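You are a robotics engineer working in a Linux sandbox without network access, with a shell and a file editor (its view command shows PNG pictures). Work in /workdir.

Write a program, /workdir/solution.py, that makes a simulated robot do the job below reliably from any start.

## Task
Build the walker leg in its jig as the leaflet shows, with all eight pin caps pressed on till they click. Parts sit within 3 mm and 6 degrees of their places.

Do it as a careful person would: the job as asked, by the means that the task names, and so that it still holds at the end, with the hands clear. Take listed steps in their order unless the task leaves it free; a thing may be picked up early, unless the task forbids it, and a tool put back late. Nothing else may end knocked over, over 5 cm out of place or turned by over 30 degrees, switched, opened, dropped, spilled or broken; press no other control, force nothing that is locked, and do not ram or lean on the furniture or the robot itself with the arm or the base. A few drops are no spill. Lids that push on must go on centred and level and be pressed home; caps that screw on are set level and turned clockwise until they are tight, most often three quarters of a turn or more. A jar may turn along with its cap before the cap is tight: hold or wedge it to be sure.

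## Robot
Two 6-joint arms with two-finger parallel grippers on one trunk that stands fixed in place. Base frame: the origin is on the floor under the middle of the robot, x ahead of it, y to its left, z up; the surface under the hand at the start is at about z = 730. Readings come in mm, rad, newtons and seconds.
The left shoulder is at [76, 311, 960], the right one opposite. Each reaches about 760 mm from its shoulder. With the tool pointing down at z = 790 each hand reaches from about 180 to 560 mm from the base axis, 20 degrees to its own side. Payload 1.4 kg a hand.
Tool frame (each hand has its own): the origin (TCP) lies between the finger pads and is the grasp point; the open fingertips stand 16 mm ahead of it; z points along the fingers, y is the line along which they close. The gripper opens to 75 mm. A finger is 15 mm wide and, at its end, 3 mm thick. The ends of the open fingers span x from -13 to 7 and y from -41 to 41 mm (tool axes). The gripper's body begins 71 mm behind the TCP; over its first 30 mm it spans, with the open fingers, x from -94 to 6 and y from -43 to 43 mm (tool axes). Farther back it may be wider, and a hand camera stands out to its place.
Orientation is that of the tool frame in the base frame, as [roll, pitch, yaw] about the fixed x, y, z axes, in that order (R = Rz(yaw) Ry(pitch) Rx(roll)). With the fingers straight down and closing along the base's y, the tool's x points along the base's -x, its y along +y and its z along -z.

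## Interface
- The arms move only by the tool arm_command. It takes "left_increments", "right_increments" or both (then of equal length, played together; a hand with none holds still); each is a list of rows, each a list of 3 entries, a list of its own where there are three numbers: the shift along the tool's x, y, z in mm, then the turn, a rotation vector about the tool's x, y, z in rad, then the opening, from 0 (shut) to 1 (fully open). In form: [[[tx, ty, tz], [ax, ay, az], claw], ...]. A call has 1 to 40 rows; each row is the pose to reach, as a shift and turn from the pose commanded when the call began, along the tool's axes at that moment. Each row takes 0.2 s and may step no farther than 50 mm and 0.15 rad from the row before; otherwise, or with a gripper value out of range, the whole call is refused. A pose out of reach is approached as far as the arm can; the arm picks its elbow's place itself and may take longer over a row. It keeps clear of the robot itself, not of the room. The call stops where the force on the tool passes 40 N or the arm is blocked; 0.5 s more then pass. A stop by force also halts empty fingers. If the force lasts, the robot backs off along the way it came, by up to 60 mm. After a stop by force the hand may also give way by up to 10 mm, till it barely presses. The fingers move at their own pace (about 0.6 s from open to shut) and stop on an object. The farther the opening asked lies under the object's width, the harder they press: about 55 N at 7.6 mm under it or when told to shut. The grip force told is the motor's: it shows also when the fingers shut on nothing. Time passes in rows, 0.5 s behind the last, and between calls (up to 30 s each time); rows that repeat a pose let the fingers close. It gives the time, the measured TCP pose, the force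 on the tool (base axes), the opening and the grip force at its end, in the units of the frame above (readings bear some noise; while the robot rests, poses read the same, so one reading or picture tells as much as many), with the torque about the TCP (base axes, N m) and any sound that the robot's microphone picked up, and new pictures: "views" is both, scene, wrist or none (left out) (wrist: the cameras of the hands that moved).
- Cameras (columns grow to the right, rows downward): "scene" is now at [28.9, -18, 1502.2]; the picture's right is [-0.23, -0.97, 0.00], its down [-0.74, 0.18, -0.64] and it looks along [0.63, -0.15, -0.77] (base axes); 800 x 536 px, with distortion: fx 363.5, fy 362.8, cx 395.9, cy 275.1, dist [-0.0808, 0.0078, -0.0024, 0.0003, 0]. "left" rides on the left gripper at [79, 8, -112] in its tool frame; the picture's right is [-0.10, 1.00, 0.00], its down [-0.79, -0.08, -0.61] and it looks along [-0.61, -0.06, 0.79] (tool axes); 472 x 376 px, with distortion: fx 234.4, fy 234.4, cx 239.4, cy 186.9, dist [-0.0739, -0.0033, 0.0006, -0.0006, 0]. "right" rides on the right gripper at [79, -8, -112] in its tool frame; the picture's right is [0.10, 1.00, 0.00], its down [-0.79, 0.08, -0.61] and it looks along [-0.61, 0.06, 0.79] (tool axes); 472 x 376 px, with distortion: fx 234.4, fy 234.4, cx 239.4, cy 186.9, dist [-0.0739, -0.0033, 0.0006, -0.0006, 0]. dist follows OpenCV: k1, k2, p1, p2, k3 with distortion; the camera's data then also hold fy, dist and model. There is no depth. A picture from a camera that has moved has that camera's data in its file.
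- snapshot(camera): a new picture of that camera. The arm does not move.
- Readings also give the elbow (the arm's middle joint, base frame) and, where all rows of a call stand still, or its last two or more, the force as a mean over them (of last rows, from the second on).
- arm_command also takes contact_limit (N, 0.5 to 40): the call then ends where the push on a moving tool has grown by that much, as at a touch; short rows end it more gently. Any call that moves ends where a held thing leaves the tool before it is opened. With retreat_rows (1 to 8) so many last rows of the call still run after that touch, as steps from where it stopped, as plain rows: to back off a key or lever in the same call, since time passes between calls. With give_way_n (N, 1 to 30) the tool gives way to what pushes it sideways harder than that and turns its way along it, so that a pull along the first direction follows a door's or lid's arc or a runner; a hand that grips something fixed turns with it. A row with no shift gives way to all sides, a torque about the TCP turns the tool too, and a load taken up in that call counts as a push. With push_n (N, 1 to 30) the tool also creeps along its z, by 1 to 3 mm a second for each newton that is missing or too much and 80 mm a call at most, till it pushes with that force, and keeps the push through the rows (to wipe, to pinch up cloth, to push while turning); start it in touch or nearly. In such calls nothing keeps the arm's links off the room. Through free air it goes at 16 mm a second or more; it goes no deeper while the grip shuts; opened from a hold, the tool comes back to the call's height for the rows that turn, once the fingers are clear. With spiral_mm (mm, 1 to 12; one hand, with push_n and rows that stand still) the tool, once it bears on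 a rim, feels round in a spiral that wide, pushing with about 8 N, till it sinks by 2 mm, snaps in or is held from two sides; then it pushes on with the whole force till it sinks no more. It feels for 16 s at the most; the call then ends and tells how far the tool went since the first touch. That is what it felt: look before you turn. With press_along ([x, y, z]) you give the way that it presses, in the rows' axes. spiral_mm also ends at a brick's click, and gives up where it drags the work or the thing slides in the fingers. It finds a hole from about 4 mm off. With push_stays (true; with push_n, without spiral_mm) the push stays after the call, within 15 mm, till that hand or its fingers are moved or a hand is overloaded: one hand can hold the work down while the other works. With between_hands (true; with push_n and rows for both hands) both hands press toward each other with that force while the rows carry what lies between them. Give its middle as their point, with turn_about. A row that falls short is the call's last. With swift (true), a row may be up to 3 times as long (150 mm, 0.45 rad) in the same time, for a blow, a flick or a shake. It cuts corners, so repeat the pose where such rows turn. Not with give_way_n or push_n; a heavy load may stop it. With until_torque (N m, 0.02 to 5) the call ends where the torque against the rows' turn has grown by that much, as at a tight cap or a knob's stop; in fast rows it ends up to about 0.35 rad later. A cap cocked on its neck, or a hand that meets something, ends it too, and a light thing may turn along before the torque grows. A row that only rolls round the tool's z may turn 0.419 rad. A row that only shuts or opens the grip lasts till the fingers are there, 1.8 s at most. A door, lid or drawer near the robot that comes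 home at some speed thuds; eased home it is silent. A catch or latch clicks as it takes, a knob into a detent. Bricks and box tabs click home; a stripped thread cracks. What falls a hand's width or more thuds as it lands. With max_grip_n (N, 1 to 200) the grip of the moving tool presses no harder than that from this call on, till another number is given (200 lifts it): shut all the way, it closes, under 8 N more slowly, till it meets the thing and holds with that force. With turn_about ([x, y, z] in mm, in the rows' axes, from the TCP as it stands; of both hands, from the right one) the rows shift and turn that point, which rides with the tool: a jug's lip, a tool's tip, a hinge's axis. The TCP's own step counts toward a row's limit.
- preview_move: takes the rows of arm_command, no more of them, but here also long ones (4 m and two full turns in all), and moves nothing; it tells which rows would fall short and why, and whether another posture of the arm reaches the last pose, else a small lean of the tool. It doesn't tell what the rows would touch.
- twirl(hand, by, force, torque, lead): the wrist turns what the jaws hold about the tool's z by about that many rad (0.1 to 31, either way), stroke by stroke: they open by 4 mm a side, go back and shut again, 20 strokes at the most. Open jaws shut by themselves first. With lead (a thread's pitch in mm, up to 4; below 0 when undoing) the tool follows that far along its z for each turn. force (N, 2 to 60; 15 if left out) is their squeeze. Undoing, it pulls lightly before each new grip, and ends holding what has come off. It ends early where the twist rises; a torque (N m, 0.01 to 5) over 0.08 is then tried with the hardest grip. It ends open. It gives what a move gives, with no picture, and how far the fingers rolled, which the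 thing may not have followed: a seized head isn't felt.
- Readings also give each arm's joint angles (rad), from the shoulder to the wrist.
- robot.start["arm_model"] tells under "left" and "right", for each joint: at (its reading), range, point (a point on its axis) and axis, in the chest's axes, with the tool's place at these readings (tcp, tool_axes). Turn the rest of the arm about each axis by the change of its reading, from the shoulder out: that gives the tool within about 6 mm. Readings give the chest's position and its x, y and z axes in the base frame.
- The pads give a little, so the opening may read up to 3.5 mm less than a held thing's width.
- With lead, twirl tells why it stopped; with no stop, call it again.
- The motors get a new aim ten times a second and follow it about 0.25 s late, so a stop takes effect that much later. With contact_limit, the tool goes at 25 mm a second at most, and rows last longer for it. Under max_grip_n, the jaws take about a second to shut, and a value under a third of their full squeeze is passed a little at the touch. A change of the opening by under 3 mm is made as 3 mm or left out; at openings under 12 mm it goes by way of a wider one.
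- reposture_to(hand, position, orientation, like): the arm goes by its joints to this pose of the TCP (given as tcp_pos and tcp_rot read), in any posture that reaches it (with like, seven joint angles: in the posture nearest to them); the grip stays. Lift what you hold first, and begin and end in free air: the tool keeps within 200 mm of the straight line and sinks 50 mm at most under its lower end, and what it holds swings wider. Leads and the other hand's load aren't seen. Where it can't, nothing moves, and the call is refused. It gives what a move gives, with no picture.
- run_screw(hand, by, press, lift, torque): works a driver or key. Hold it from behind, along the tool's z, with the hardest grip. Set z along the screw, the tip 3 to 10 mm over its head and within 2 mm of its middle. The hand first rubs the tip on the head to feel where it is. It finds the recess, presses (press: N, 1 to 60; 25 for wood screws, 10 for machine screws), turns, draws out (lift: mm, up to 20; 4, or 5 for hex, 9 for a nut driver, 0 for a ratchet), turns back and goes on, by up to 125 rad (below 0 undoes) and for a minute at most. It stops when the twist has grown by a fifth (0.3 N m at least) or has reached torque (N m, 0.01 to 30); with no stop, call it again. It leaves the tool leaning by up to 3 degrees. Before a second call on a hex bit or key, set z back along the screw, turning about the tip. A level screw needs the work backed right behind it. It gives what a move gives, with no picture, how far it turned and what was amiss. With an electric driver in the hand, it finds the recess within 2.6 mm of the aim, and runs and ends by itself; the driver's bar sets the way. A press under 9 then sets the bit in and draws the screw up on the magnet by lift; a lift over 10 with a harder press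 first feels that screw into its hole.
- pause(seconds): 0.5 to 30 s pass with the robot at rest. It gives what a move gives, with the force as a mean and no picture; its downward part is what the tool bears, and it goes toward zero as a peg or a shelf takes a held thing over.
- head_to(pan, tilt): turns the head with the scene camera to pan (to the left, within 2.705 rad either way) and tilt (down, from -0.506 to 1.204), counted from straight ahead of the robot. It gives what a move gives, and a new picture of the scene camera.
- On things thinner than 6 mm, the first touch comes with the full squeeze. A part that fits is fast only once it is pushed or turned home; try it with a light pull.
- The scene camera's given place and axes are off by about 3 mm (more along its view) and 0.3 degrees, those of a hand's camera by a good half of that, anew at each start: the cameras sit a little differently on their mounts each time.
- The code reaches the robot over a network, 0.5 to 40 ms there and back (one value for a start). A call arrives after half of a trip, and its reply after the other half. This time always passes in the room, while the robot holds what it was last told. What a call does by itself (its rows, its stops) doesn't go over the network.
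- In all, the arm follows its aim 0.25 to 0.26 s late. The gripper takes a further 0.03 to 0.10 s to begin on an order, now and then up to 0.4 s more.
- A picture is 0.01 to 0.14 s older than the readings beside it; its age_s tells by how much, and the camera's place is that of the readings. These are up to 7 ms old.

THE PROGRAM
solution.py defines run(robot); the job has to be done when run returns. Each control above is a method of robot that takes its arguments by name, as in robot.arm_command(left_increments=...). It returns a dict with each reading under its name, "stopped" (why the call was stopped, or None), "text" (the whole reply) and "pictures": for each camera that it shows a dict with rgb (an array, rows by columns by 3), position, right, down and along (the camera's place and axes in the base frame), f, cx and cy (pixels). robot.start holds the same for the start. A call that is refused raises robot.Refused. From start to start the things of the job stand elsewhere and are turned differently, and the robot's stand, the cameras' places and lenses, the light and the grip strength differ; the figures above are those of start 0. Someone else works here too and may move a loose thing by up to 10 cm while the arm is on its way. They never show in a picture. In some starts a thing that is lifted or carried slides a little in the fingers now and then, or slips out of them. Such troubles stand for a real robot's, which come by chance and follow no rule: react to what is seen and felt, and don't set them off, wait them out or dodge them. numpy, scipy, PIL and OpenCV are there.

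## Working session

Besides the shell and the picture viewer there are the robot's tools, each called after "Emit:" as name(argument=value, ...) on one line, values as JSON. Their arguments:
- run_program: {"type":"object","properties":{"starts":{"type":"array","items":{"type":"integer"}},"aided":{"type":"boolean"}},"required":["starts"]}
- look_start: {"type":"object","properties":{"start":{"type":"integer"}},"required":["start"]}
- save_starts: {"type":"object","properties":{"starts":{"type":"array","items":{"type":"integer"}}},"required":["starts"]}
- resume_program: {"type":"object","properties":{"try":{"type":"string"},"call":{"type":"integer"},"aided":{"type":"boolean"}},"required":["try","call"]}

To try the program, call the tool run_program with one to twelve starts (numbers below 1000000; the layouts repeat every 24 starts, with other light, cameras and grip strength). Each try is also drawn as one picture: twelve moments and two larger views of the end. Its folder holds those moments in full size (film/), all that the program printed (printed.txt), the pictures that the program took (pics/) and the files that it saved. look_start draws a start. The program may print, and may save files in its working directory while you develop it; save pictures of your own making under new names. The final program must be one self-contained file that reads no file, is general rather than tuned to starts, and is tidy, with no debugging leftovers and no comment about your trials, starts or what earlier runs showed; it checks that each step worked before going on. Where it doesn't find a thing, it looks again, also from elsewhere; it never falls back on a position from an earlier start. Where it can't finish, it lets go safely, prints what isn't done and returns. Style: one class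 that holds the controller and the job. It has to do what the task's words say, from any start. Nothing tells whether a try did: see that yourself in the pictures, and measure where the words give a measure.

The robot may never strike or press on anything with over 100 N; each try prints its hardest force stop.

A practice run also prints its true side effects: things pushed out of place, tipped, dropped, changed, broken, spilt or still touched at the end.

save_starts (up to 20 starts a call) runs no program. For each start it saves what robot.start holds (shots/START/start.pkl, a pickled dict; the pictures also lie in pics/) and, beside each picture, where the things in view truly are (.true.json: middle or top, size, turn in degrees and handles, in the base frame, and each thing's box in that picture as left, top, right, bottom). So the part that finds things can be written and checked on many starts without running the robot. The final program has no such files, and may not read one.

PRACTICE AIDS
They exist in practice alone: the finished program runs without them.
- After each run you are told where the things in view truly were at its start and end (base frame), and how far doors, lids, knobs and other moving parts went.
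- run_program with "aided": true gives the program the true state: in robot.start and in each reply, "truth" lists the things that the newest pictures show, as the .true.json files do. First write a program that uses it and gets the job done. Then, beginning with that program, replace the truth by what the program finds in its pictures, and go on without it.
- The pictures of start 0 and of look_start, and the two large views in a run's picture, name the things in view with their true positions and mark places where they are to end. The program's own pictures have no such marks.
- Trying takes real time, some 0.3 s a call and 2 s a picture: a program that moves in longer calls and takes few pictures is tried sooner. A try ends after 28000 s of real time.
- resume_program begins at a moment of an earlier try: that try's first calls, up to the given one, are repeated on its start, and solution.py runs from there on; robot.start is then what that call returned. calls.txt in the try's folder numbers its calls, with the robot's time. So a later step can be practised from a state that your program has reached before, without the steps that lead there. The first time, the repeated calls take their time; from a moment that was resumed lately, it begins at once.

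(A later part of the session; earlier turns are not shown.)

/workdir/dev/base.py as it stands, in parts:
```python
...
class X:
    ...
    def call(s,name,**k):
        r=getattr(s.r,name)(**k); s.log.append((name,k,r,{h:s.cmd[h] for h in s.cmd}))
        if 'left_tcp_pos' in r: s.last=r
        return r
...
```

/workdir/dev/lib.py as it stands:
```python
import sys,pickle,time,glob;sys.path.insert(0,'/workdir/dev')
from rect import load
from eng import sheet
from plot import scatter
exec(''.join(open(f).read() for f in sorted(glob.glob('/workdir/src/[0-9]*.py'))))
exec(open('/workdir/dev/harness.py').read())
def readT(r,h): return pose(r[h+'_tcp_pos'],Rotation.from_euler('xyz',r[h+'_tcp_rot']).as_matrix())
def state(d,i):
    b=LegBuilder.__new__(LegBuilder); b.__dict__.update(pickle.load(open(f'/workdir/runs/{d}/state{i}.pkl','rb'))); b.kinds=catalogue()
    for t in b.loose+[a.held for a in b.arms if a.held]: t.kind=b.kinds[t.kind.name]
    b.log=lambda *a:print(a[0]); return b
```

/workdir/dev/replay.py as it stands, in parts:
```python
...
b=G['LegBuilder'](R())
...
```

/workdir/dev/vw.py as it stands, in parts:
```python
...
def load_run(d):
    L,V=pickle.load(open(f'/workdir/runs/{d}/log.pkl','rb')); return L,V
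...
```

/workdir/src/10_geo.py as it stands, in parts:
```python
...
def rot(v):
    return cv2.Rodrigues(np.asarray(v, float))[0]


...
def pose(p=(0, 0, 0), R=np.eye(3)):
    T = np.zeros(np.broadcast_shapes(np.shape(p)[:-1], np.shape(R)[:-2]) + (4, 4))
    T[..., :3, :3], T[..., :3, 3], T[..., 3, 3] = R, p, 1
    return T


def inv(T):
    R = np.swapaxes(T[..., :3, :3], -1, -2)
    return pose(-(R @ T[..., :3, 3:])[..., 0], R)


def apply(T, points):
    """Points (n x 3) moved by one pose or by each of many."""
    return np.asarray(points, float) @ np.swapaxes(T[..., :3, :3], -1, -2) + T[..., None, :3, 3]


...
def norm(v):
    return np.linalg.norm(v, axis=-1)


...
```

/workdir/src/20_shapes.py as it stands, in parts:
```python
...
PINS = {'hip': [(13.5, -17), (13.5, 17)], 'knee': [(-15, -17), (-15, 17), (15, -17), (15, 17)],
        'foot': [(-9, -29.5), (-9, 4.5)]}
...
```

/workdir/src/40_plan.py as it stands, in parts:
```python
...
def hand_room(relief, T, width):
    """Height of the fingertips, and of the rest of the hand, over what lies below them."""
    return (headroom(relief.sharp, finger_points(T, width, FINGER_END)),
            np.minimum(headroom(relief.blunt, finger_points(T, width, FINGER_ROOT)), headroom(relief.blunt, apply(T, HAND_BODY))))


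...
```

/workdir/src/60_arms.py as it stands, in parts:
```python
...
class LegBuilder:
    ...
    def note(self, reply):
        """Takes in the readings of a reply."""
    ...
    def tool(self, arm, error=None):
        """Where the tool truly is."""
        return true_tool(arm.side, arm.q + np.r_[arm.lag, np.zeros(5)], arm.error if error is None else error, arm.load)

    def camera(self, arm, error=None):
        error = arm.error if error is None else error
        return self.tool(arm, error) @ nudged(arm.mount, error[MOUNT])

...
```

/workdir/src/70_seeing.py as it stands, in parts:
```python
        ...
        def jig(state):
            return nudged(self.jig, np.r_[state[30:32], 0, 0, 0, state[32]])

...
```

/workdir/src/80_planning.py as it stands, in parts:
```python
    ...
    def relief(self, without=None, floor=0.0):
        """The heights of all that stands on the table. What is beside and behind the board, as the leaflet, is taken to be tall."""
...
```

```bash
cd /workdir && python3 dev/vw.py 020_start36 198 217 221 260 264 272 sc=2 cols=2 crop=80,40,400,250 o=0; grep -v "^[0-9]* cal\|refind\|survey" runs/020_start36/dbg.txt | cut -c1-150 | sed -n '/^272/,/^340/p'
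```

```text
272   judge 0.17 0.22 0.18 jig 0.52 n939 chi8 [-0.8 0.7 6.5|1.15 -0.46 -1.40]
274   judge 0.21 0.19 0.16 jig 0.50 n904 chi0 [-0.6 0.4 0.4|-0.79 0.77 0.44]
274 SETBACK the shin does not sit right 
277 stock shin [432. -45.] jig 0.54 n1132 chi13: shin[427. -44.]0.70/0 
277 PICK shin [427. -44.] right cost 0.8 lean 0 w 14 seat 
283   at 18 [-2.3 -1.2 -1.0|-0.24 0.54 -0.01]
286   slid? 0.49 -> 0.83 [-2.0 -0.2 -2.4|0.03 7.19 -0.37]
286   grip 0.83 w 13.0 [-2.0 -0.2 -2.4|0.03 7.19 -0.37]
286 SEAT [ 54. -15.] cost 0.1 lean 7 
290   hover 13 jig 0.59 n577 chi20 grip 0.85 [-0.1 -0.1 12.7|0.60 0.87 0.84]
292   hover 5 jig 0.58 n574 chi18 grip 0.86 [0.5 -0.6 6.0|0.11 0.37 -0.02]
294   pushed way 0 jig 0.58 n562 chi11 grip 0.87 [-0.3 0.8 3.1|0.35 0.17 -0.04]
298   judge 0.22 0.23 0.23 jig 0.52 n818 chi8 [-1.7 1.0 -2.2|-2.11 -0.06 1.50]
299   judge 0.24 0.25 0.22 jig 0.55 n818 chi4 [-0.2 0.5 0.4|-0.02 -0.66 -0.26]
301   judge 0.22 0.23 0.15 jig 0.53 n1267 chi3 [0.1 -0.4 -4.0|-1.18 0.77 -0.38]
301 SETBACK the shin does not sit right 
303 stock shin [432. -45.] jig 0.55 n1130 chi3: shin[433. -39.]0.41/0 
305 stock shin [433. -39.] jig 0.43 n668 chi14: shin[426. -47.]0.57/0 cap[330. -42.]0.79/0 shin[426. -49.]0.46/0 
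305 PICK shin [426. -47.] right cost 0.5 lean 0 w 14 seat 
311   at 18 [1.1 0.9 0.5|0.31 -0.26 0.36]
314   slid? 0.44 -> 0.79 [7.2 -0.3 -8.4|0.41 -0.68 -0.11]
314   grip 0.79 w 13.1 [7.2 -0.3 -8.4|0.41 -0.68 -0.11]
314 SEAT [ 54. -15.] cost 0.0 lean 0 
318   hover 13 jig 0.57 n506 chi16 grip 0.84 [0.6 -0.9 13.6|0.54 0.89 0.65]
320   hover 5 jig 0.60 n496 chi29 grip 0.86 [0.0 0.2 3.7|0.19 0.70 0.19]
322   pushed way 0 jig 0.62 n488 chi10 grip 0.83 [-0.7 -0.1 3.3|0.09 -0.05 0.28]
326   judge 0.84 0.85 0.74 jig 0.54 n772 chi15 [-1.0 -0.5 4.1|0.35 -0.65 1.27]
332   poked [-1.8 -0.7 -2.2|-0.09 0.70 0.04]
334   judge 0.23 0.24 0.15 jig 0.56 n1134 chi21 [-0.6 0.1 -1.8|0.10 -0.15 -0.07]
336   judge 0.20 0.21 0.16 jig 0.53 n1184 chi12 [-0.4 -0.1 -2.5|-0.45 -0.03 -0.16]
336 SETBACK the shin does not sit right 
338 stock shin [432. -44.] jig 0.55 n1122 chi1: shin[432. -38.]0.48/0 
338 PICK shin [432. -38.] right cost 0.7 lean 1 w 14 seat 
344   at 18 [-0.7 0.8 -0.1|0.30 0.21 0.07]
347   slid? 0.51 -> 0.80 [6.7 -0.2 -7.0|0.18 -0.71 0.38]
347   grip 0.80 w 13.0 [6.7 -0.2 -7.0|0.18 -0.71 0.38]
347 SEAT [ 54. -15.] cost 0.0 lean 1 
351   hover 13 jig 0.53 n498 chi8 grip 0.85 [0.4 -1.8 14.5|0.88 1.01 1.01]
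353   hover 5 jig 0.53 n484 chi14 grip 0.86 [-0.3 -0.5 5.4|0.49 0.56 0.25]
355   pushed way 0 jig 0.65 n492 chi6 grip 0.83 [-0.3 0.1 3.7|-0.26 0.02 -0.21]
359   judge 0.85 0.86 0.81 jig 0.54 n752 chi20 [-0.5 -0.5 4.2|0.49 -0.77 0.51]
365   poked [-1.4 -0.7 -2.6|0.01 0.48 -0.39]
367   judge 0.23 0.23 0.17 jig 0.56 n1142 chi12 [-0.8 0.4 -0.1|-0.76 0.26 1.09]
369   judge 0.22 0.23 0.16 jig 0.55 n1187 chi9 [-0.4 0.1 -0.4|-0.82 0.10 0.32]
369 SETBACK the shin does not sit right 
371 stock shin [432. -44.] jig 0.56 n1120 chi0: shin[427. -43.]0.68/0 
371 PICK shin [427. -43.] right cost 0.7 lean 0 w 14 seat 
377   at 18 [-0.3 -0.8 1.6|0.05 0.10 -0.11]
380   grip 0.60 w 13.0 [0.8 -0.2 0.4|-0.00 0.96 0.93]
380 SEAT [ 54. -15.] cost 0.0 lean 1 
384   hover 13 jig 0.59 n537 chi18 grip 0.59 [-0.6 -0.5 12.6|0.65 1.45 0.78]
386   hover 5 jig 0.60 n540 chi6 grip 0.60 [1.3 0.1 5.2|-0.74 -0.47 -0.53]
388   pushed way 0 jig 0.49 n532 chi3 grip 0.61 [-1.7 -0.2 2.7|-0.13 0.19 0.07]
392   judge 0.87 0.87 0.78 jig 0.56 n786 chi11 [-1.2 -0.2 3.3|0.61 -1.24 1.45]
398   poked [-1.1 -1.5 -2.7|-0.27 0.94 -0.06]
400   judge 0.23 0.24 0.16 jig 0.56 n1131 chi12 [-0.5 0.3 -0.2|-1.00 -0.20 0.77]
402   judge 0.23 0.21 0.16 jig 0.55 n1181 chi4 [-0.2 0.3 -0.9|-1.05 -0.23 0.44]
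402 SETBACK the shin does not sit right 
404 stock shin [431. -44.] jig 0.55 n1134 chi10: shin[426. -43.]0.69/0 
404 PICK shin [426. -43.] right cost 0.6 lean 0 w 14 seat 
410   at 18 [-1.6 -1.2 -1.9|-0.39 0.20 -0.29]
413   slid? 0.54 -> 0.83 [1.0 -0.3 -4.5|0.14 5.73 -0.05]
413   grip 0.83 w 13.0 [1.0 -0.3 -4.5|0.14 5.73 -0.05]
413 SEAT [ 54. -15.] cost 0.0 lean 5 
417   hover 13 jig 0.57 n567 chi8 grip 0.86 [-0.1 -1.2 13.9|0.76 1.05 0.49]
419   hover 5 jig 0.58 n552 chi3 grip 0.85 [-0.6 0.7 5.8|0.30 0.40 0.12]
421   pushed way 0 jig 0.63 n534 chi2 grip 0.87 [-0.5 0.6 2.9|0.19 -0.08 0.18]
425   judge 0.21 0.24 0.25 jig 0.57 n790 chi5 [-1.0 0.6 -0.5|-1.22 -1.34 0.84]
426   judge 0.21 0.24 0.24 jig 0.56 n790 chi2 [-0.8 0.6 -0.8|-1.39 -1.01 0.62]
428   judge 0.23 0.24 0.14 jig 0.55 n1260 chi1 [0.1 -0.0 -1.8|-0.12 0.48 -0.50]
428 SETBACK the shin does not sit right 
430 stock shin [432. -45.] jig 0.57 n1124 chi7: shin[432. -41.]0.41/0 
432 stock shin [432. -41.] jig 0.48 n675 chi6: shin[427. -46.]0.56/0 cap[330. -42.]0.79/0 shin[427. -47.]0.60/0 
432 PICK shin [427. -47.] right cost 0.6 lean 0 w 14 seat 
438   at 18 [-0.4 -1.0 0.3|-0.05 -0.15 -0.07]
441   slid? 0.46 -> 0.82 [5.6 -0.1 -6.1|-0.14 -0.46 -0.10]
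441   grip 0.82 w 13.0 [5.6 -0.1 -6.1|-0.14 -0.46 -0.10]
441 SEAT [ 54. -15.] cost 0.0 lean 1 
445   hover 13 jig 0.55 n492 chi11 grip 0.88 [1.1 -1.0 12.8|0.96 1.08 0.70]
447   hover 5 jig 0.55 n497 chi18 grip 0.88 [-1.4 0.5 5.0|0.67 0.46 0.37]
449   pushed way 0 jig 0.58 n480 chi7 grip 0.86 [-0.1 0.3 3.5|-0.04 -0.11 -0.11]
453   judge 0.85 0.85 0.77 jig 0.52 n759 chi13 [-1.7 -0.1 3.7|-0.04 -0.63 1.97]
459   poked [-1.4 -0.7 -2.6|0.17 0.09 -0.24]
461   judge 0.77 0.39 0.16 jig 0.57 n1143 chi15 [-2.3 0.1 -0.6|-0.59 -2.25 3.16]
463   judge 0.71 0.66 0.17 jig 0.56 n1196 chi1 [-1.9 -0.1 -2.7|-2.22 -2.04 2.68]
463 SETBACK the shin does not sit right 
465 stock shin [430. -45.] jig 0.57 n1130 chi1: shin[430. -45.]0.69/3 shin[434. -41.]0.53/0 
465 PICK shin [430. -45.] right cost 0.0 lean 3 w 14 seat 
471   at 18 [0.3 -0.2 -0.1|0.04 -0.01 -0.44]
474   grip 0.81 w 13.0 [0.2 -0.3 -0.6|-0.11 -1.62 0.25]
474 SEAT [ 54. -15.] cost 0.0 lean 2 
478   hover 13 jig 0.62 n514 chi5 grip 0.86 [-0.4 -1.2 13.4|1.23 0.99 0.43]
480   hover 5 jig 0.56 n486 chi7 grip 0.87 [0.5 0.7 5.8|0.26 0.09 0.18]
482   pushed way 0 jig 0.58 n474 chi7 grip 0.84 [-0.4 0.3 3.5|-0.13 0.14 0.29]
486   judge 0.22 0.23 0.22 jig 0.48 n714 chi18 [-0.9 0.3 0.2|-0.95 -0.56 0.29]
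487   judge 0.22 0.30 0.22 jig 0.51 n713 chi2 [-1.9 -0.3 6.6|1.64 -1.81 1.95]
489   judge 0.22 0.21 0.15 jig 0.58 n1251 chi2 [-0.4 0.1 -0.3|-0.51 0.67 0.21]
489 SETBACK the shin does not sit right 
491 stock shin [432. -45.] jig 0.58 n1124 chi5: shin[429. -44.]0.69/0 
491 PICK shin [429. -44.] right cost 0.8 lean 0 w 14 seat 
497   at 18 [0.2 -0.0 0.4|-0.08 0.13 -0.47]
500   slid? 0.51 -> 0.83 [-2.5 -0.1 -1.7|-0.01 6.94 0.13]
500   grip 0.83 w 13.0 [-2.5 -0.1 -1.7|-0.01 6.94 0.13]
500 SEAT [ 54. -15.] cost 0.1 lean 7 
504   hover 13 jig 0.57 n601 chi4 grip 0.84 [-1.1 -1.4 13.3|0.82 1.21 0.99]
506   hover 5 jig 0.55 n577 chi7 grip 0.86 [0.3 0.7 5.4|0.38 0.22 0.12]
508   pushed way 0 jig 0.45 n595 chi2 grip 0.87 [-0.9 0.1 2.4|-0.09 -0.04 0.06]
512   judge 0.25 0.23 0.20 jig 0.53 n822 chi6 [0.6 0.0 -1.4|-2.32 0.30 -1.03]
513   judge 0.25 0.23 0.24 jig 0.54 n824 chi1 [0.6 -0.0 -1.3|-2.48 0.28 -1.08]
515   judge 0.22 0.22 0.16 jig 0.55 n1262 chi4 [-0.0 -0.1 -0.6|-0.72 0.53 -0.09]
515 SETBACK the shin does not sit right 
517 stock shin [432. -45.] jig 0.55 n1123 chi8: shin[428. -44.]0.69/0 
517 PICK shin [428. -44.] right cost 0.8 lean 0 w 14 seat 
523   at 18 [-0.3 0.7 0.5|0.03 -0.37 -0.20]
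526   slid? 0.50 -> 0.83 [-1.0 -0.1 -5.0|-0.13 5.50 0.06]
526   grip 0.83 w 13.0 [-1.0 -0.1 -5.0|-0.13 5.50 0.06]
526 SEAT [ 54. -15.] cost 0.0 lean 6 
530   hover 13 jig 0.57 n563 chi7 grip 0.87 [1.2 -1.6 14.0|0.65 0.81 0.19]
532   hover 5 jig 0.59 n555 chi7 grip 0.88 [-1.2 -0.5 3.8|0.41 0.56 0.30]
534   pushed way 0 jig 0.58 n532 chi9 grip 0.86 [-0.3 0.1 3.0|-0.16 -0.15 -0.12]
538   judge 0.84 0.84 0.70 jig 0.56 n798 chi25 [-0.9 -0.8 3.1|-0.08 -0.87 0.88]
544   poked [-1.3 0.1 -2.4|0.13 0.59 -0.35]
546   judge 0.23 0.22 0.16 jig 0.56 n1138 chi27 [0.1 -0.9 0.3|-0.43 0.17 -0.71]
548   judge 0.21 0.20 0.16 jig 0.51 n1182 chi9 [-0.5 -0.6 0.4|-0.19 -0.09 0.15]
548 SETBACK the shin does not sit right 
550 stock shin [431. -45.] jig 0.54 n1137 chi10: shin[428. -46.]0.69/0 
550 PICK shin [428. -46.] right cost 0.8 lean 0 w 14 seat 
556   at 18 [1.0 -0.1 -0.1|-0.02 -0.29 -0.05]
559   slid? 0.48 -> 0.83 [-2.9 -0.2 -3.5|-0.05 6.64 0.92]
559   grip 0.83 w 13.0 [-2.9 -0.2 -3.5|-0.05 6.64 0.92]
559 SEAT [ 54. -15.] cost 0.1 lean 7 
563   hover 13 jig 0.39 n584 chi4 grip 0.86 [-0.1 0.6 13.3|0.79 1.33 0.80]
565   hover 5 jig 0.39 n576 chi12 grip 0.85 [-0.0 0.2 5.2|0.49 0.37 0.41]
567   pushed way 0 jig 0.43 n573 chi5 grip 0.87 [0.1 -1.1 2.6|-0.47 -0.39 -0.38]
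571   judge 0.87 0.88 0.74 jig 0.45 n820 chi15 [-1.1 -0.6 2.6|-0.65 -0.33 0.93]
577   poked [-1.0 -0.2 0.7|-0.25 0.46 -0.09]
579   judge 0.85 0.85 0.35 jig 0.50 n1140 chi19 [-2.3 -1.0 2.3|0.99 3.37 3.09]
581   judge 0.79 0.80 0.34 jig 0.46 n1182 chi12 [-1.6 -1.0 0.0|0.13 2.69 2.67]
581 SETBACK the shin does not sit right 
583 stock shin [430. -46.] jig 0.48 n1134 chi7: shin[430. -46.]0.83/2 shin[435. -44.]0.59/0 
583 PICK shin [430. -46.] right cost 0.0 lean 3 w 14 seat 
589   at 18 [-0.1 -0.7 1.6|-0.14 -0.25 -0.60]
592   grip 0.85 w 13.0 [-0.1 -0.1 -0.2|0.02 0.39 1.36]
592 SEAT [ 54. -15.] cost 0.0 lean 0 
596   hover 13 jig 0.49 n511 chi22 grip 0.87 [1.3 -1.4 11.2|0.46 0.83 0.32]
598   hover 5 jig 0.50 n525 chi24 grip 0.89 [-0.6 -0.3 3.7|0.05 0.49 0.27]
600   pushed way 0 jig 0.59 n502 chi20 grip 0.83 [-0.6 0.7 2.1|-0.05 -0.21 0.50]
604   judge 0.21 0.23 0.24 jig 0.53 n751 chi6 [-0.4 0.6 -0.7|-1.34 0.07 -0.33]
605   judge 0.18 0.23 0.24 jig 0.52 n754 chi6 [-1.6 -0.4 7.8|-0.05 -0.67 1.42]
607   judge 0.24 0.21 0.16 jig 0.56 n1250 chi3 [-0.6 0.1 -0.5|-0.10 0.36 0.43]
607 SETBACK the shin does not sit right 
608 END filled 6 cpu 84 
```

View /tmp/m.png

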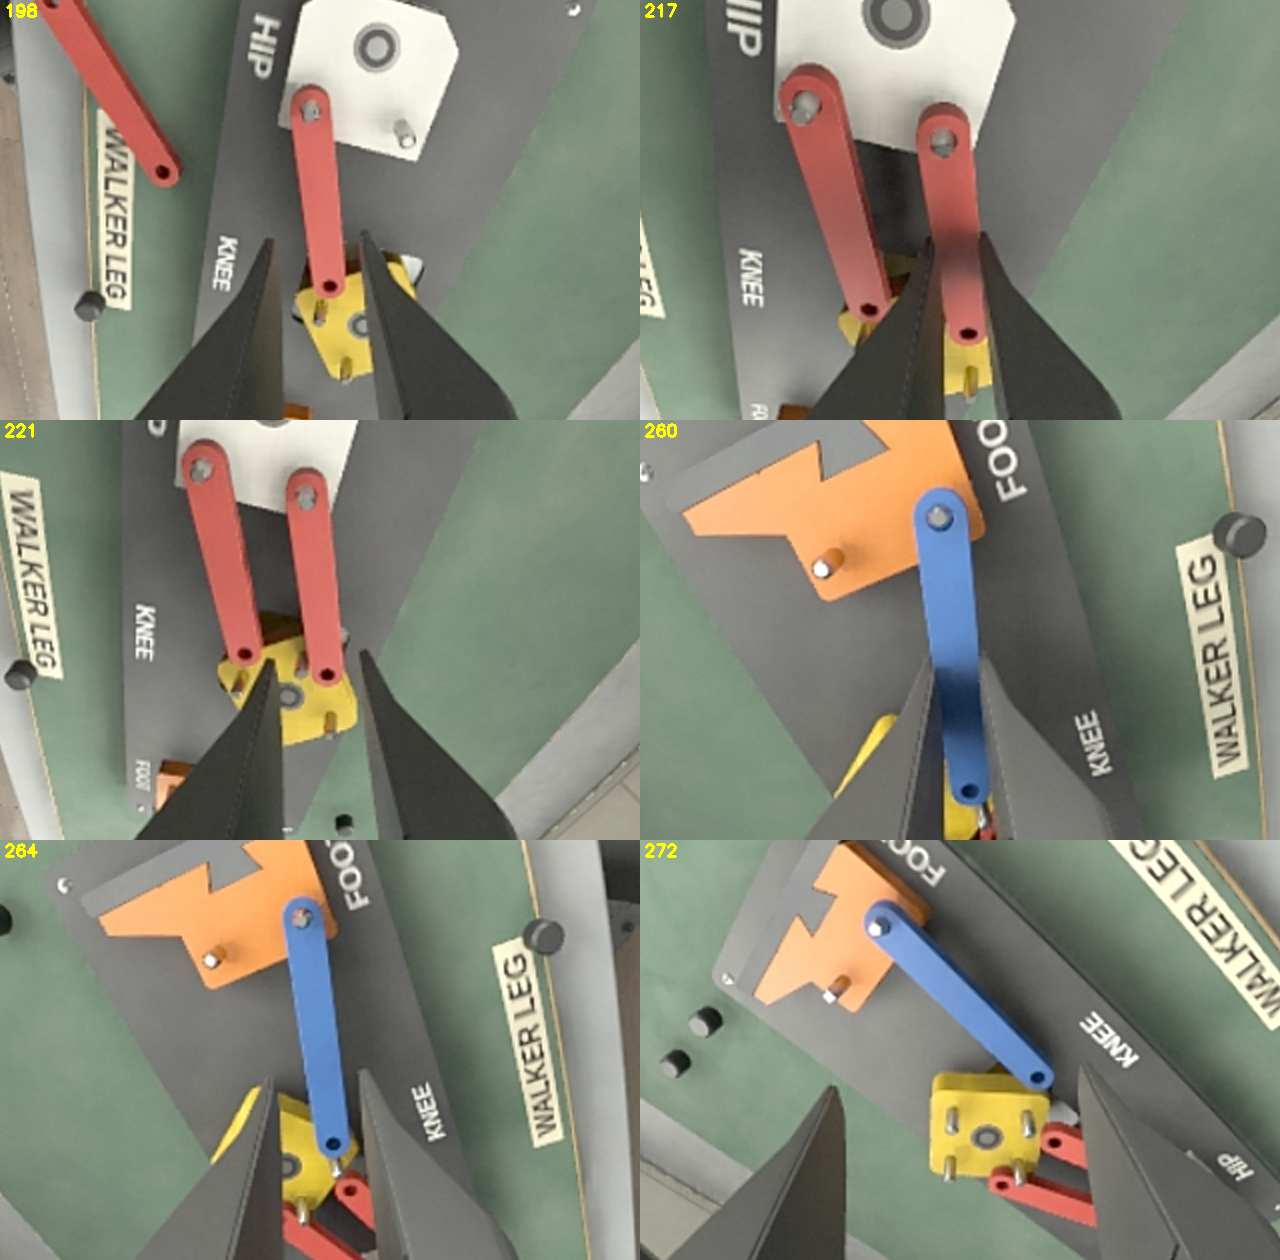

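```bash
cd /workdir && cat > dev/when.py <<'E'
exec(open('/workdir/dev/vw.py').read().split("if __name__")[0])
L,V=load_run(sys.argv[1]); print([i for i in range(int(sys.argv[2]),int(sys.argv[3])) if L[i][2].get('pictures')]); print([i for i in V if int(sys.argv[2])<=i<int(sys.argv[3])])
E
python3 dev/when.py 020_start36 66 198; grep "stock\|survey" runs/020_start36/dbg.txt | cut -c1-130 | sed -n 4,24p;  python3 dev/vw.py 020_start36 66 68 81 85 89 91 120 123 132 156 164 174 sc=1 cols=4 o=0
```

```text
[66, 68, 71, 73, 77, 81, 83, 85, 89, 91, 93, 95, 98, 100, 102, 104, 106, 109, 111, 113, 115, 117, 119, 121, 123, 126, 128, 132, 135, 142, 146, 148, 152, 156, 158, 160, 164, 167, 172, 174, 177, 180, 182, 186, 190, 192, 194]
[66, 68, 77, 85, 89, 91, 93, 95, 115, 119, 121, 123, 132, 142, 152, 160, 164, 172, 174, 177, 186, 194]
68 stock foot [612. 110.] jig 0.76 n286 chi19: foot[617. 109.]0.84/0 cap[582.  95.]0.31/89 
91 stock sole [290. 318.] jig 0.00 n0: thigh[394. 340.]0.86/0 shin[310. 322.]0.66/90 cap[356. 367.]0.37/90 cap[323. 305.]0.35/89 s
93 stock sole [265. 258.] jig 0.95 n21: shin[309. 320.]0.82/90 cap[322. 284.]0.32/90 
95 stock sole [304.  90.] jig 0.70 n392 chi4: thigh[342.  77.]0.82/0 sole[277. 137.]0.33/89 sole[322.   6.]0.35/54 cap[321. 107.]0
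115 stock sole [ 264. -206.] jig 0.84 n169 chi3: cap[ 267. -238.]0.30/90 
117 survey cap[ 488. -284.]1.14 cap[ 586. -304.]1.14 cap[ 472. -246.]1.13 cap[ 344. -330.]1.12 cap[ 536. -136.]1.11 cap[ 580. -142
119 stock sole [ 264. -214.] jig 0.81 n355 chi2: cap[ 269. -300.]0.31/90 
121 stock sole [ 566. -142.] jig 0.64 n131 chi17: cap[ 585. -144.]0.67/0 cap[585. -52.]0.36/0 cap[ 542. -138.]0.73/0 sole[587. -46
123 stock sole [587. -46.] jig 0.60 n203 chi31: sole[587. -47.]0.73/0 cap[588. -56.]0.39/89 cap[ 586. -145.]0.68/0 sole[587. -47.]
142 stock sole [ 380. -240.] jig 0.65 n250 chi18: sole[ 385. -242.]0.71/0 cap[ 375. -243.]0.30/89 cap[ 349. -334.]0.79/0 cap[ 374.
177 stock thigh [394. 340.] jig 0.64 n494 chi4: thigh[394. 340.]0.76/0 cap[358. 367.]0.36/90 shin[312. 285.]0.42/91 thigh[394. 340
200 stock thigh [342.  77.] jig 0.56 n625 chi5: thigh[341.  78.]0.83/0 thigh[342.  78.]0.84/0 
223 stock shin [309. 320.] jig 0.81 n19: shin[309. 320.]0.61/90 cap[321. 298.]0.45/90 shin[309. 320.]0.56/90 
242 stock shin [400. 240.] jig 0.59 n191 chi1: shin[394. 241.]0.86/0 shin[394. 241.]0.86/0 
277 stock shin [432. -45.] jig 0.54 n1132 chi13: shin[427. -44.]0.70/0 
303 stock shin [432. -45.] jig 0.55 n1130 chi3: shin[433. -39.]0.41/0 
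305 stock shin [433. -39.] jig 0.43 n668 chi14: shin[426. -47.]0.57/0 cap[330. -42.]0.79/0 shin[426. -49.]0.46/0 
338 stock shin [432. -44.] jig 0.55 n1122 chi1: shin[432. -38.]0.48/0 
371 stock shin [432. -44.] jig 0.56 n1120 chi0: shin[427. -43.]0.68/0 
404 stock shin [431. -44.] jig 0.55 n1134 chi10: shin[426. -43.]0.69/0 
430 stock shin [432. -45.] jig 0.57 n1124 chi7: shin[432. -41.]0.41/0 
```

View /tmp/m.png

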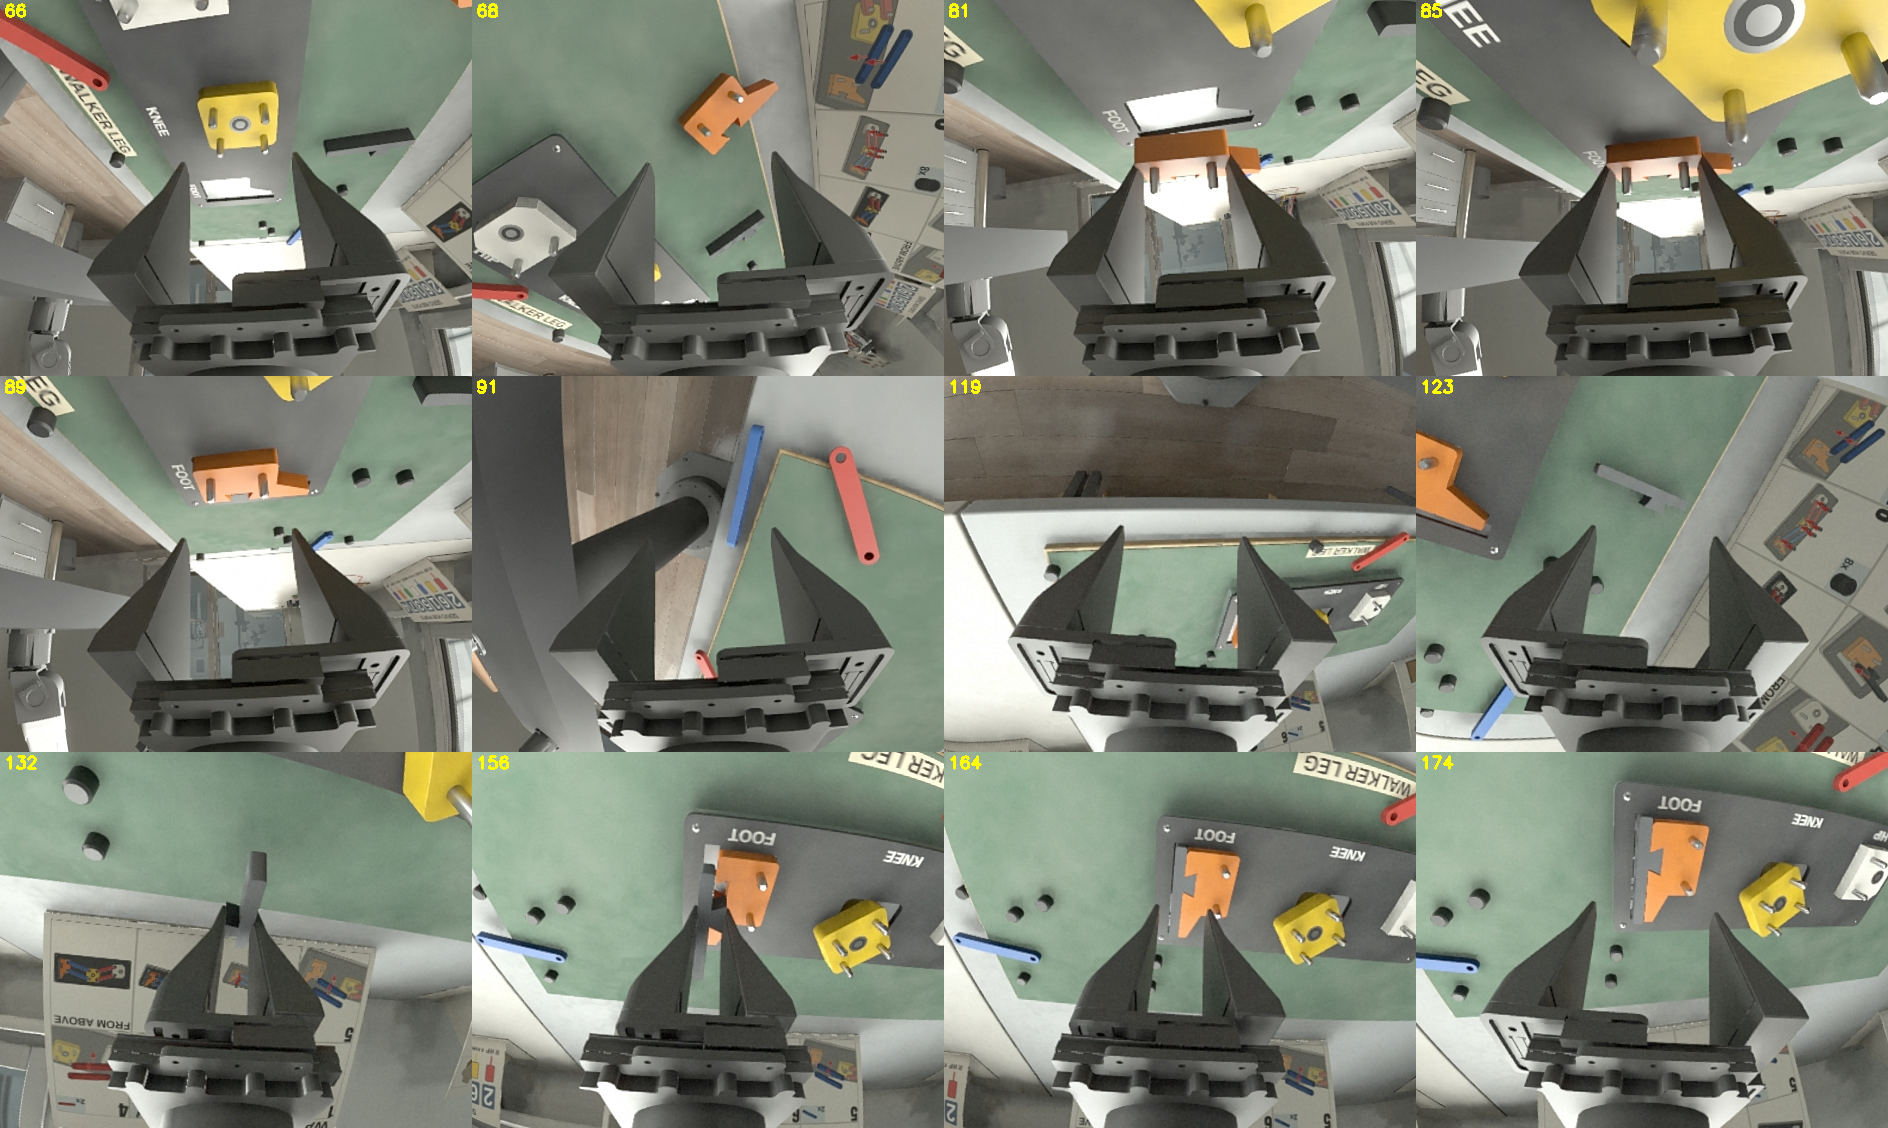

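```bash
cd /workdir && python3 dev/vw.py 020_start36 95 115 121 123 126 128 132 135 142 sc=1 cols=3 o=1; python3 dev/vw.py 020_start36 117 sc=3 crop=300,180,500,330 o=0 && cp /tmp/m.png /tmp/m2.png; python3 dev/vw.py 020_start36 95 98 121 123 126 128 132 135 142 sc=1 cols=3 o=0
```

```text
(no output)
```

View /tmp/m.png

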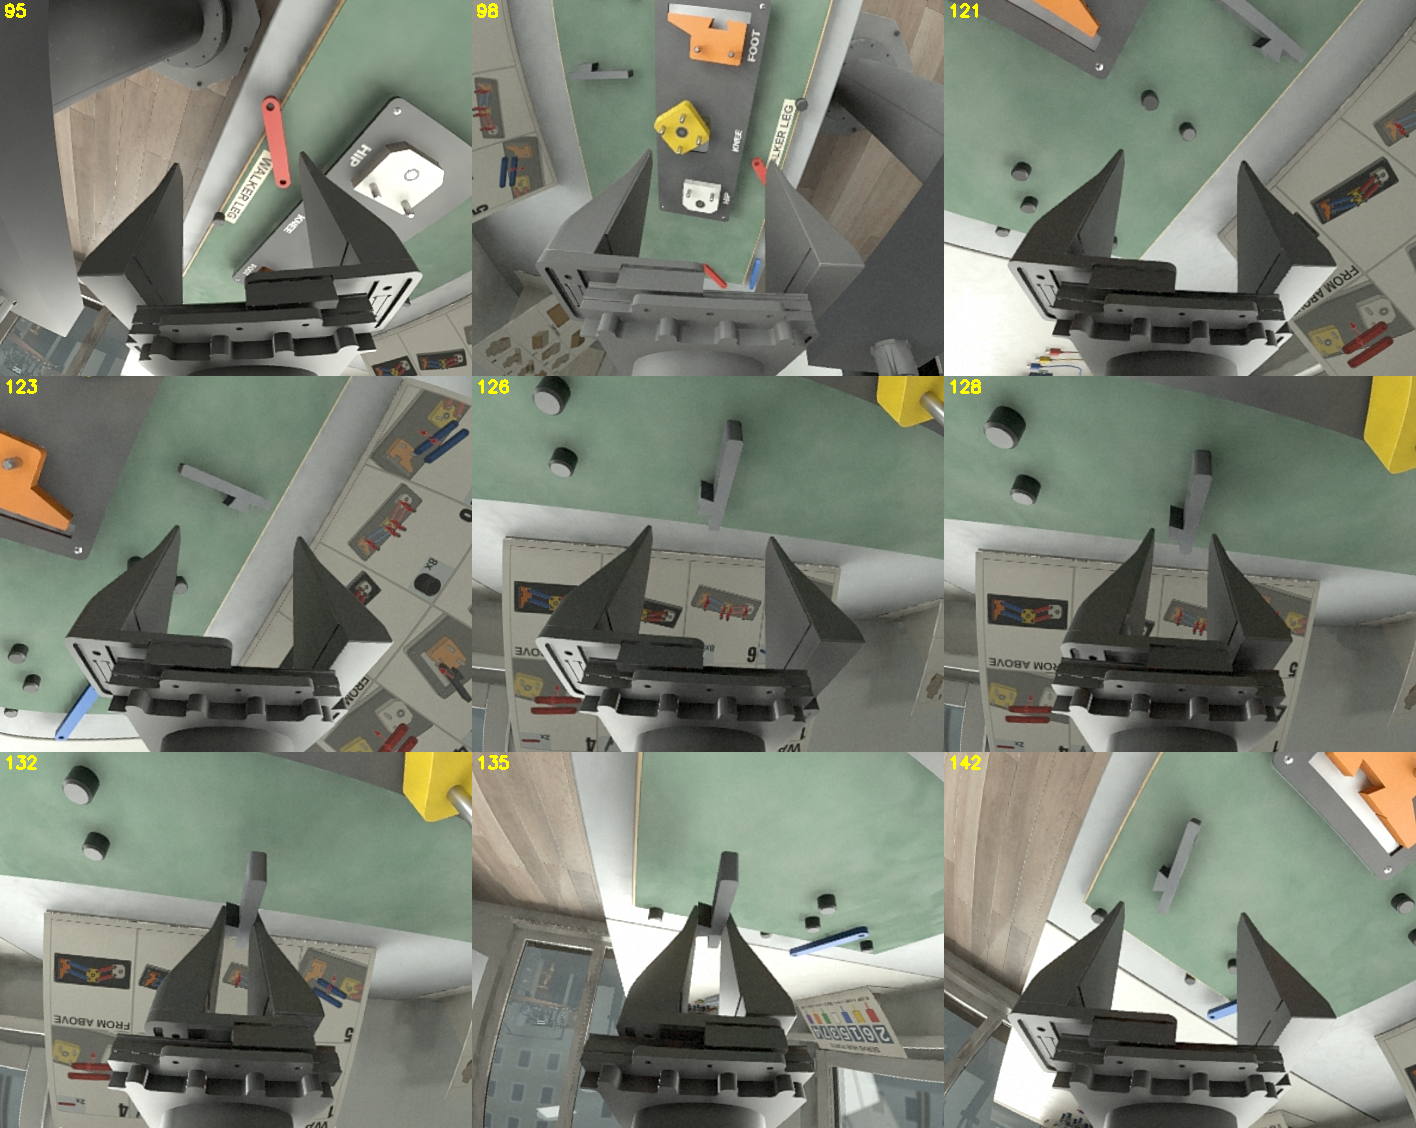

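View /tmp/m2.png

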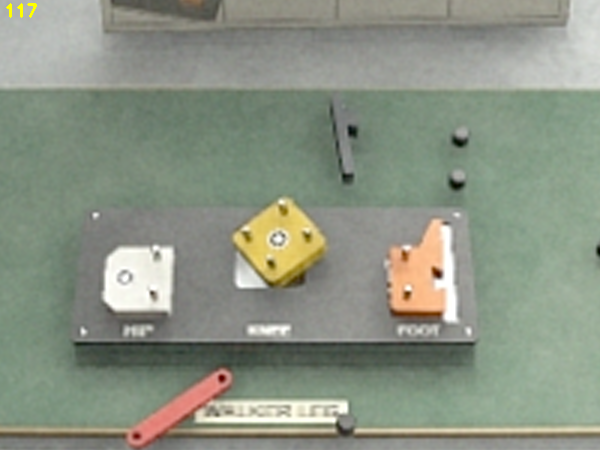

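```bash
cd /workdir && python3 dev/vw.py 020_start36 83 85 89 sc=2 cols=3 o=1 crop=60,0,400,200; python3 dev/replay.py 020_start36 85 89; sed -n '85,96p' runs/020_start36/calls.txt | cut -c1-150; cat > /tmp/t.py <<'E'
exec(open('/workdir/dev/vw.py').read().split("if __name__")[0])
L,V=load_run('020_start36'); b=state('020_start36',85); a=b.arms[0]
pins=apply(b.jig@b.seats[1].T,[(*p,32) for p in PINS['knee']]); print(pins.round())
for i in range(82,96):
    n,k,r=L[i]
    if n!='arm_command': continue
    rows=k.get('left_increments'); 
    if not rows: continue
    b.note(r); T=b.tool(a)
    print(i,len(rows),T[:3,3].round(),'cam',b.camera(a)[:3,3].round(),'d cam-pin',norm(pins-b.camera(a)[:3,3]).round(),'F',r['left_contact_force'],r.get('heard'), 'room',np.round(hand_room(b.relief(),T,np.array(a.width)),1))
E
python3 /tmp/t.py
```

```text
85 136.2 s snapshot
86 137.1 s arm_command
87 138.8 s arm_command
88 140.2 s arm_command
89 140.2 s snapshot
90 144.0 s arm_command
91 144.0 s snapshot
92 152.7 s arm_command
93 152.7 s snapshot
94 158.1 s arm_command
95 158.1 s snapshot
96 169.1 s arm_command
[[445.  27. 787.]
 [479.  27. 787.]
 [445.  -3. 787.]
 [479.  -3. 787.]]
82 4 [439. -86. 792.] cam [444.  45. 825.] d cam-pin [42. 55. 61. 71.] F [0.8, -1.5, 0.4] None room [13.4 51. ]
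84 23 [437. -86. 779.] cam [447.  43. 818.] d cam-pin [35. 48. 55. 64.] F [-3.8, 2.5, 2.1] None room [ 2.5 42.7]
86 2 [437. -86. 780.] cam [447.  42. 819.] d cam-pin [35. 48. 55. 64.] F [-1.8, 1.4, -0.5] None room [ 3.2 43.4]
87 5 [437. -86. 780.] cam [447.  42. 819.] d cam-pin [35. 48. 55. 64.] F [-0.4, 0.0, -0.6] None room [ 3.1 43.3]
88 4 [436. -85. 825.] cam [447.  43. 865.] d cam-pin [80. 86. 91. 96.] F [-2.3, 1.7, -2.9] None room [48.3 88.6]
90 16 [320. 304. 823.] cam [352. 372. 935.] d cam-pin [387. 396. 413. 423.] F [-3.6, -0.8, 1.9] None room [50.6 75.2]
92 6 [275. 260. 825.] cam [262. 342. 931.] d cam-pin [392. 409. 416. 432.] F [1.1, 0.3, -0.9] None room [71.6 95.8]
94 7 [316.  90. 826.] cam [302. 172. 932.] d cam-pin [250. 271. 269. 288.] F [-1.7, 1.4, -0.1] None room [61.  79.6]
```

View /tmp/m.png

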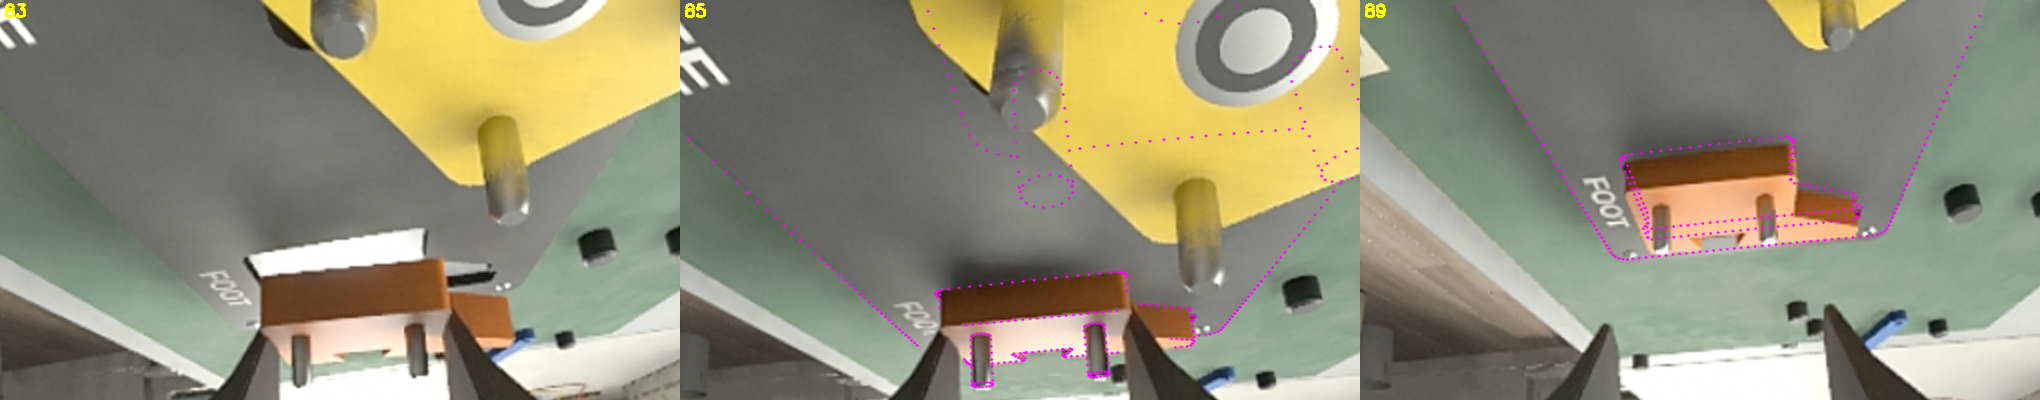

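```bash
cd /workdir && python3 dev/vw.py 020_start36 68 71 77 81 sc=2 cols=2 o=1 crop=0,0,472,300; cat > /tmp/t.py <<'E'
exec(open('/workdir/dev/vw.py').read().split("if __name__")[0])
L,V=load_run('020_start36'); b=state('020_start36',85); a=b.arms[0]; rel=b.relief()
knee=(b.jig@b.seats[1].T)[:3,3]; print(knee.round())
for i in range(63,82):
    n,k,r=L[i]
    if n!='arm_command': continue
    rows=k.get('left_increments')
    T0=readT(L[i-1][2],'left') if 'left_tcp_pos' in L[i-1][2] else readT(L[i-2][2],'left')
    b.note(r); T=b.tool(a); E=T@inv(readT(r,'left'))
    print(i,len(rows),T[:3,3].round(),'F',r['left_contact_force'],r.get('heard'),r['text'][-80:].replace('\n','|') if 'heard' in r['text'] else '')
    if len(rows)>5:
        for row in rows:
            P=E@T0@pose(row[0],rot(row[1])); print('     ',P[:3,3].round(),'cam',(P@a.mount)[:3,3].round(),'room',np.round(hand_room(rel,P,np.array(a.width))))
E
python3 /tmp/t.py
```

```text
[462.  12. 755.]
63 2 [462.  20. 780.] F [5.6, -2.8, 0.1] None 
64 5 [463.  21. 780.] F [-1.1, 0.2, -0.9] None 
65 4 [462.  22. 825.] F [-7.4, 3.7, -1.5] None 
67 6 [576. 113. 821.] F [-0.2, -0.2, 0.5] None 
      [487.  39. 816.] cam [493. 150. 898.] room [17. 75.]
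      [511.  57. 812.] cam [513. 163. 900.] room [28. 50.]
      [533.  75. 810.] cam [530. 176. 905.] room [23. 57.]
      [554.  95. 810.] cam [546. 188. 911.] room [39. 59.]
      [574. 115. 811.] cam [560. 200. 918.] room [39. 54.]
      [574. 115. 811.] cam [560. 200. 918.] room [39. 54.]
69 14 [612. 120. 819.] F [3.5, 0.5, 0.9] None 
      [577. 114. 833.] cam [562. 200. 940.] room [61. 75.]
      [580. 114. 831.] cam [563. 206. 933.] room [58. 85.]
      [584. 115. 829.] cam [564. 211. 926.] room [56. 87.]
      [587. 115. 827.] cam [565. 215. 919.] room [55. 87.]
      [590. 116. 826.] cam [566. 220. 913.] room [54. 95.]
      [593. 116. 824.] cam [566. 224. 906.] room [53. 94.]
      [596. 116. 823.] cam [566. 227. 900.] room [53. 94.]
      [598. 117. 823.] cam [566. 230. 894.] room [53. 94.]
      [601. 117. 822.] cam [566. 233. 889.] room [54. 95.]
      [604. 118. 822.] cam [565. 236. 883.] room [55. 96.]
      [606. 119. 823.] cam [565. 238. 879.] room [57. 98.]
      [608. 119. 823.] cam [564. 240. 874.] room [59. 99.]
      [611. 120. 823.] cam [563. 241. 869.] room [ 61. 101.]
      [611. 119. 818.] cam [563. 240. 863.] room [55. 95.]
70 4 [609. 119. 800.] F [-1.9, 0.4, 0.4] None 
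72 4 [612. 119. 779.] F [-5.3, 0.9, -0.3] None 
74 3 [612. 120. 766.] F [-8.0, 1.3, 1.5] None 
75 6 [613. 120. 767.] F [0.0, -0.6, 0.9] None 
      [612. 120. 766.] cam [575. 246. 808.] room [ 7. 48.]
      [612. 120. 766.] cam [575. 246. 808.] room [ 7. 48.]
      [612. 120. 766.] cam [575. 246. 808.] room [ 7. 48.]
      [612. 120. 766.] cam [575. 246. 808.] room [ 7. 48.]
      [612. 120. 766.] cam [575. 246. 808.] room [ 7. 48.]
      [612. 120. 766.] cam [575. 246. 808.] room [ 7. 48.]
76 4 [613. 120. 804.] F [-8.1, 1.5, 0.2] None 
78 10 [428. -77. 810.] F [-3.5, 3.5, -2.2] None 
      [606. 120. 807.] cam [570. 247. 848.] room [47. 87.]
      [593.  88. 812.] cam [562. 216. 854.] room [53. 93.]
      [578.  58. 817.] cam [551. 186. 859.] room [58. 98.]
      [560.  29. 817.] cam [538. 158. 859.] room [58. 81.]
      [540.   1. 818.] cam [522. 131. 860.] room [58. 65.]
      [517. -24. 819.] cam [503. 107. 861.] room [41. 56.]
      [492. -47. 823.] cam [483.  84. 864.] room [45. 66.]
      [465. -67. 826.] cam [460.  64. 867.] room [48. 75.]
      [436. -85. 828.] cam [436.  47. 869.] room [50. 89.]
      [436. -85. 829.] cam [436.  46. 869.] room [50. 89.]
79 4 [430. -83. 809.] F [-2.6, 2.1, 0.0] None 
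80 3 [437. -92. 805.] F [-0.3, 0.2, 1.0] None 
```

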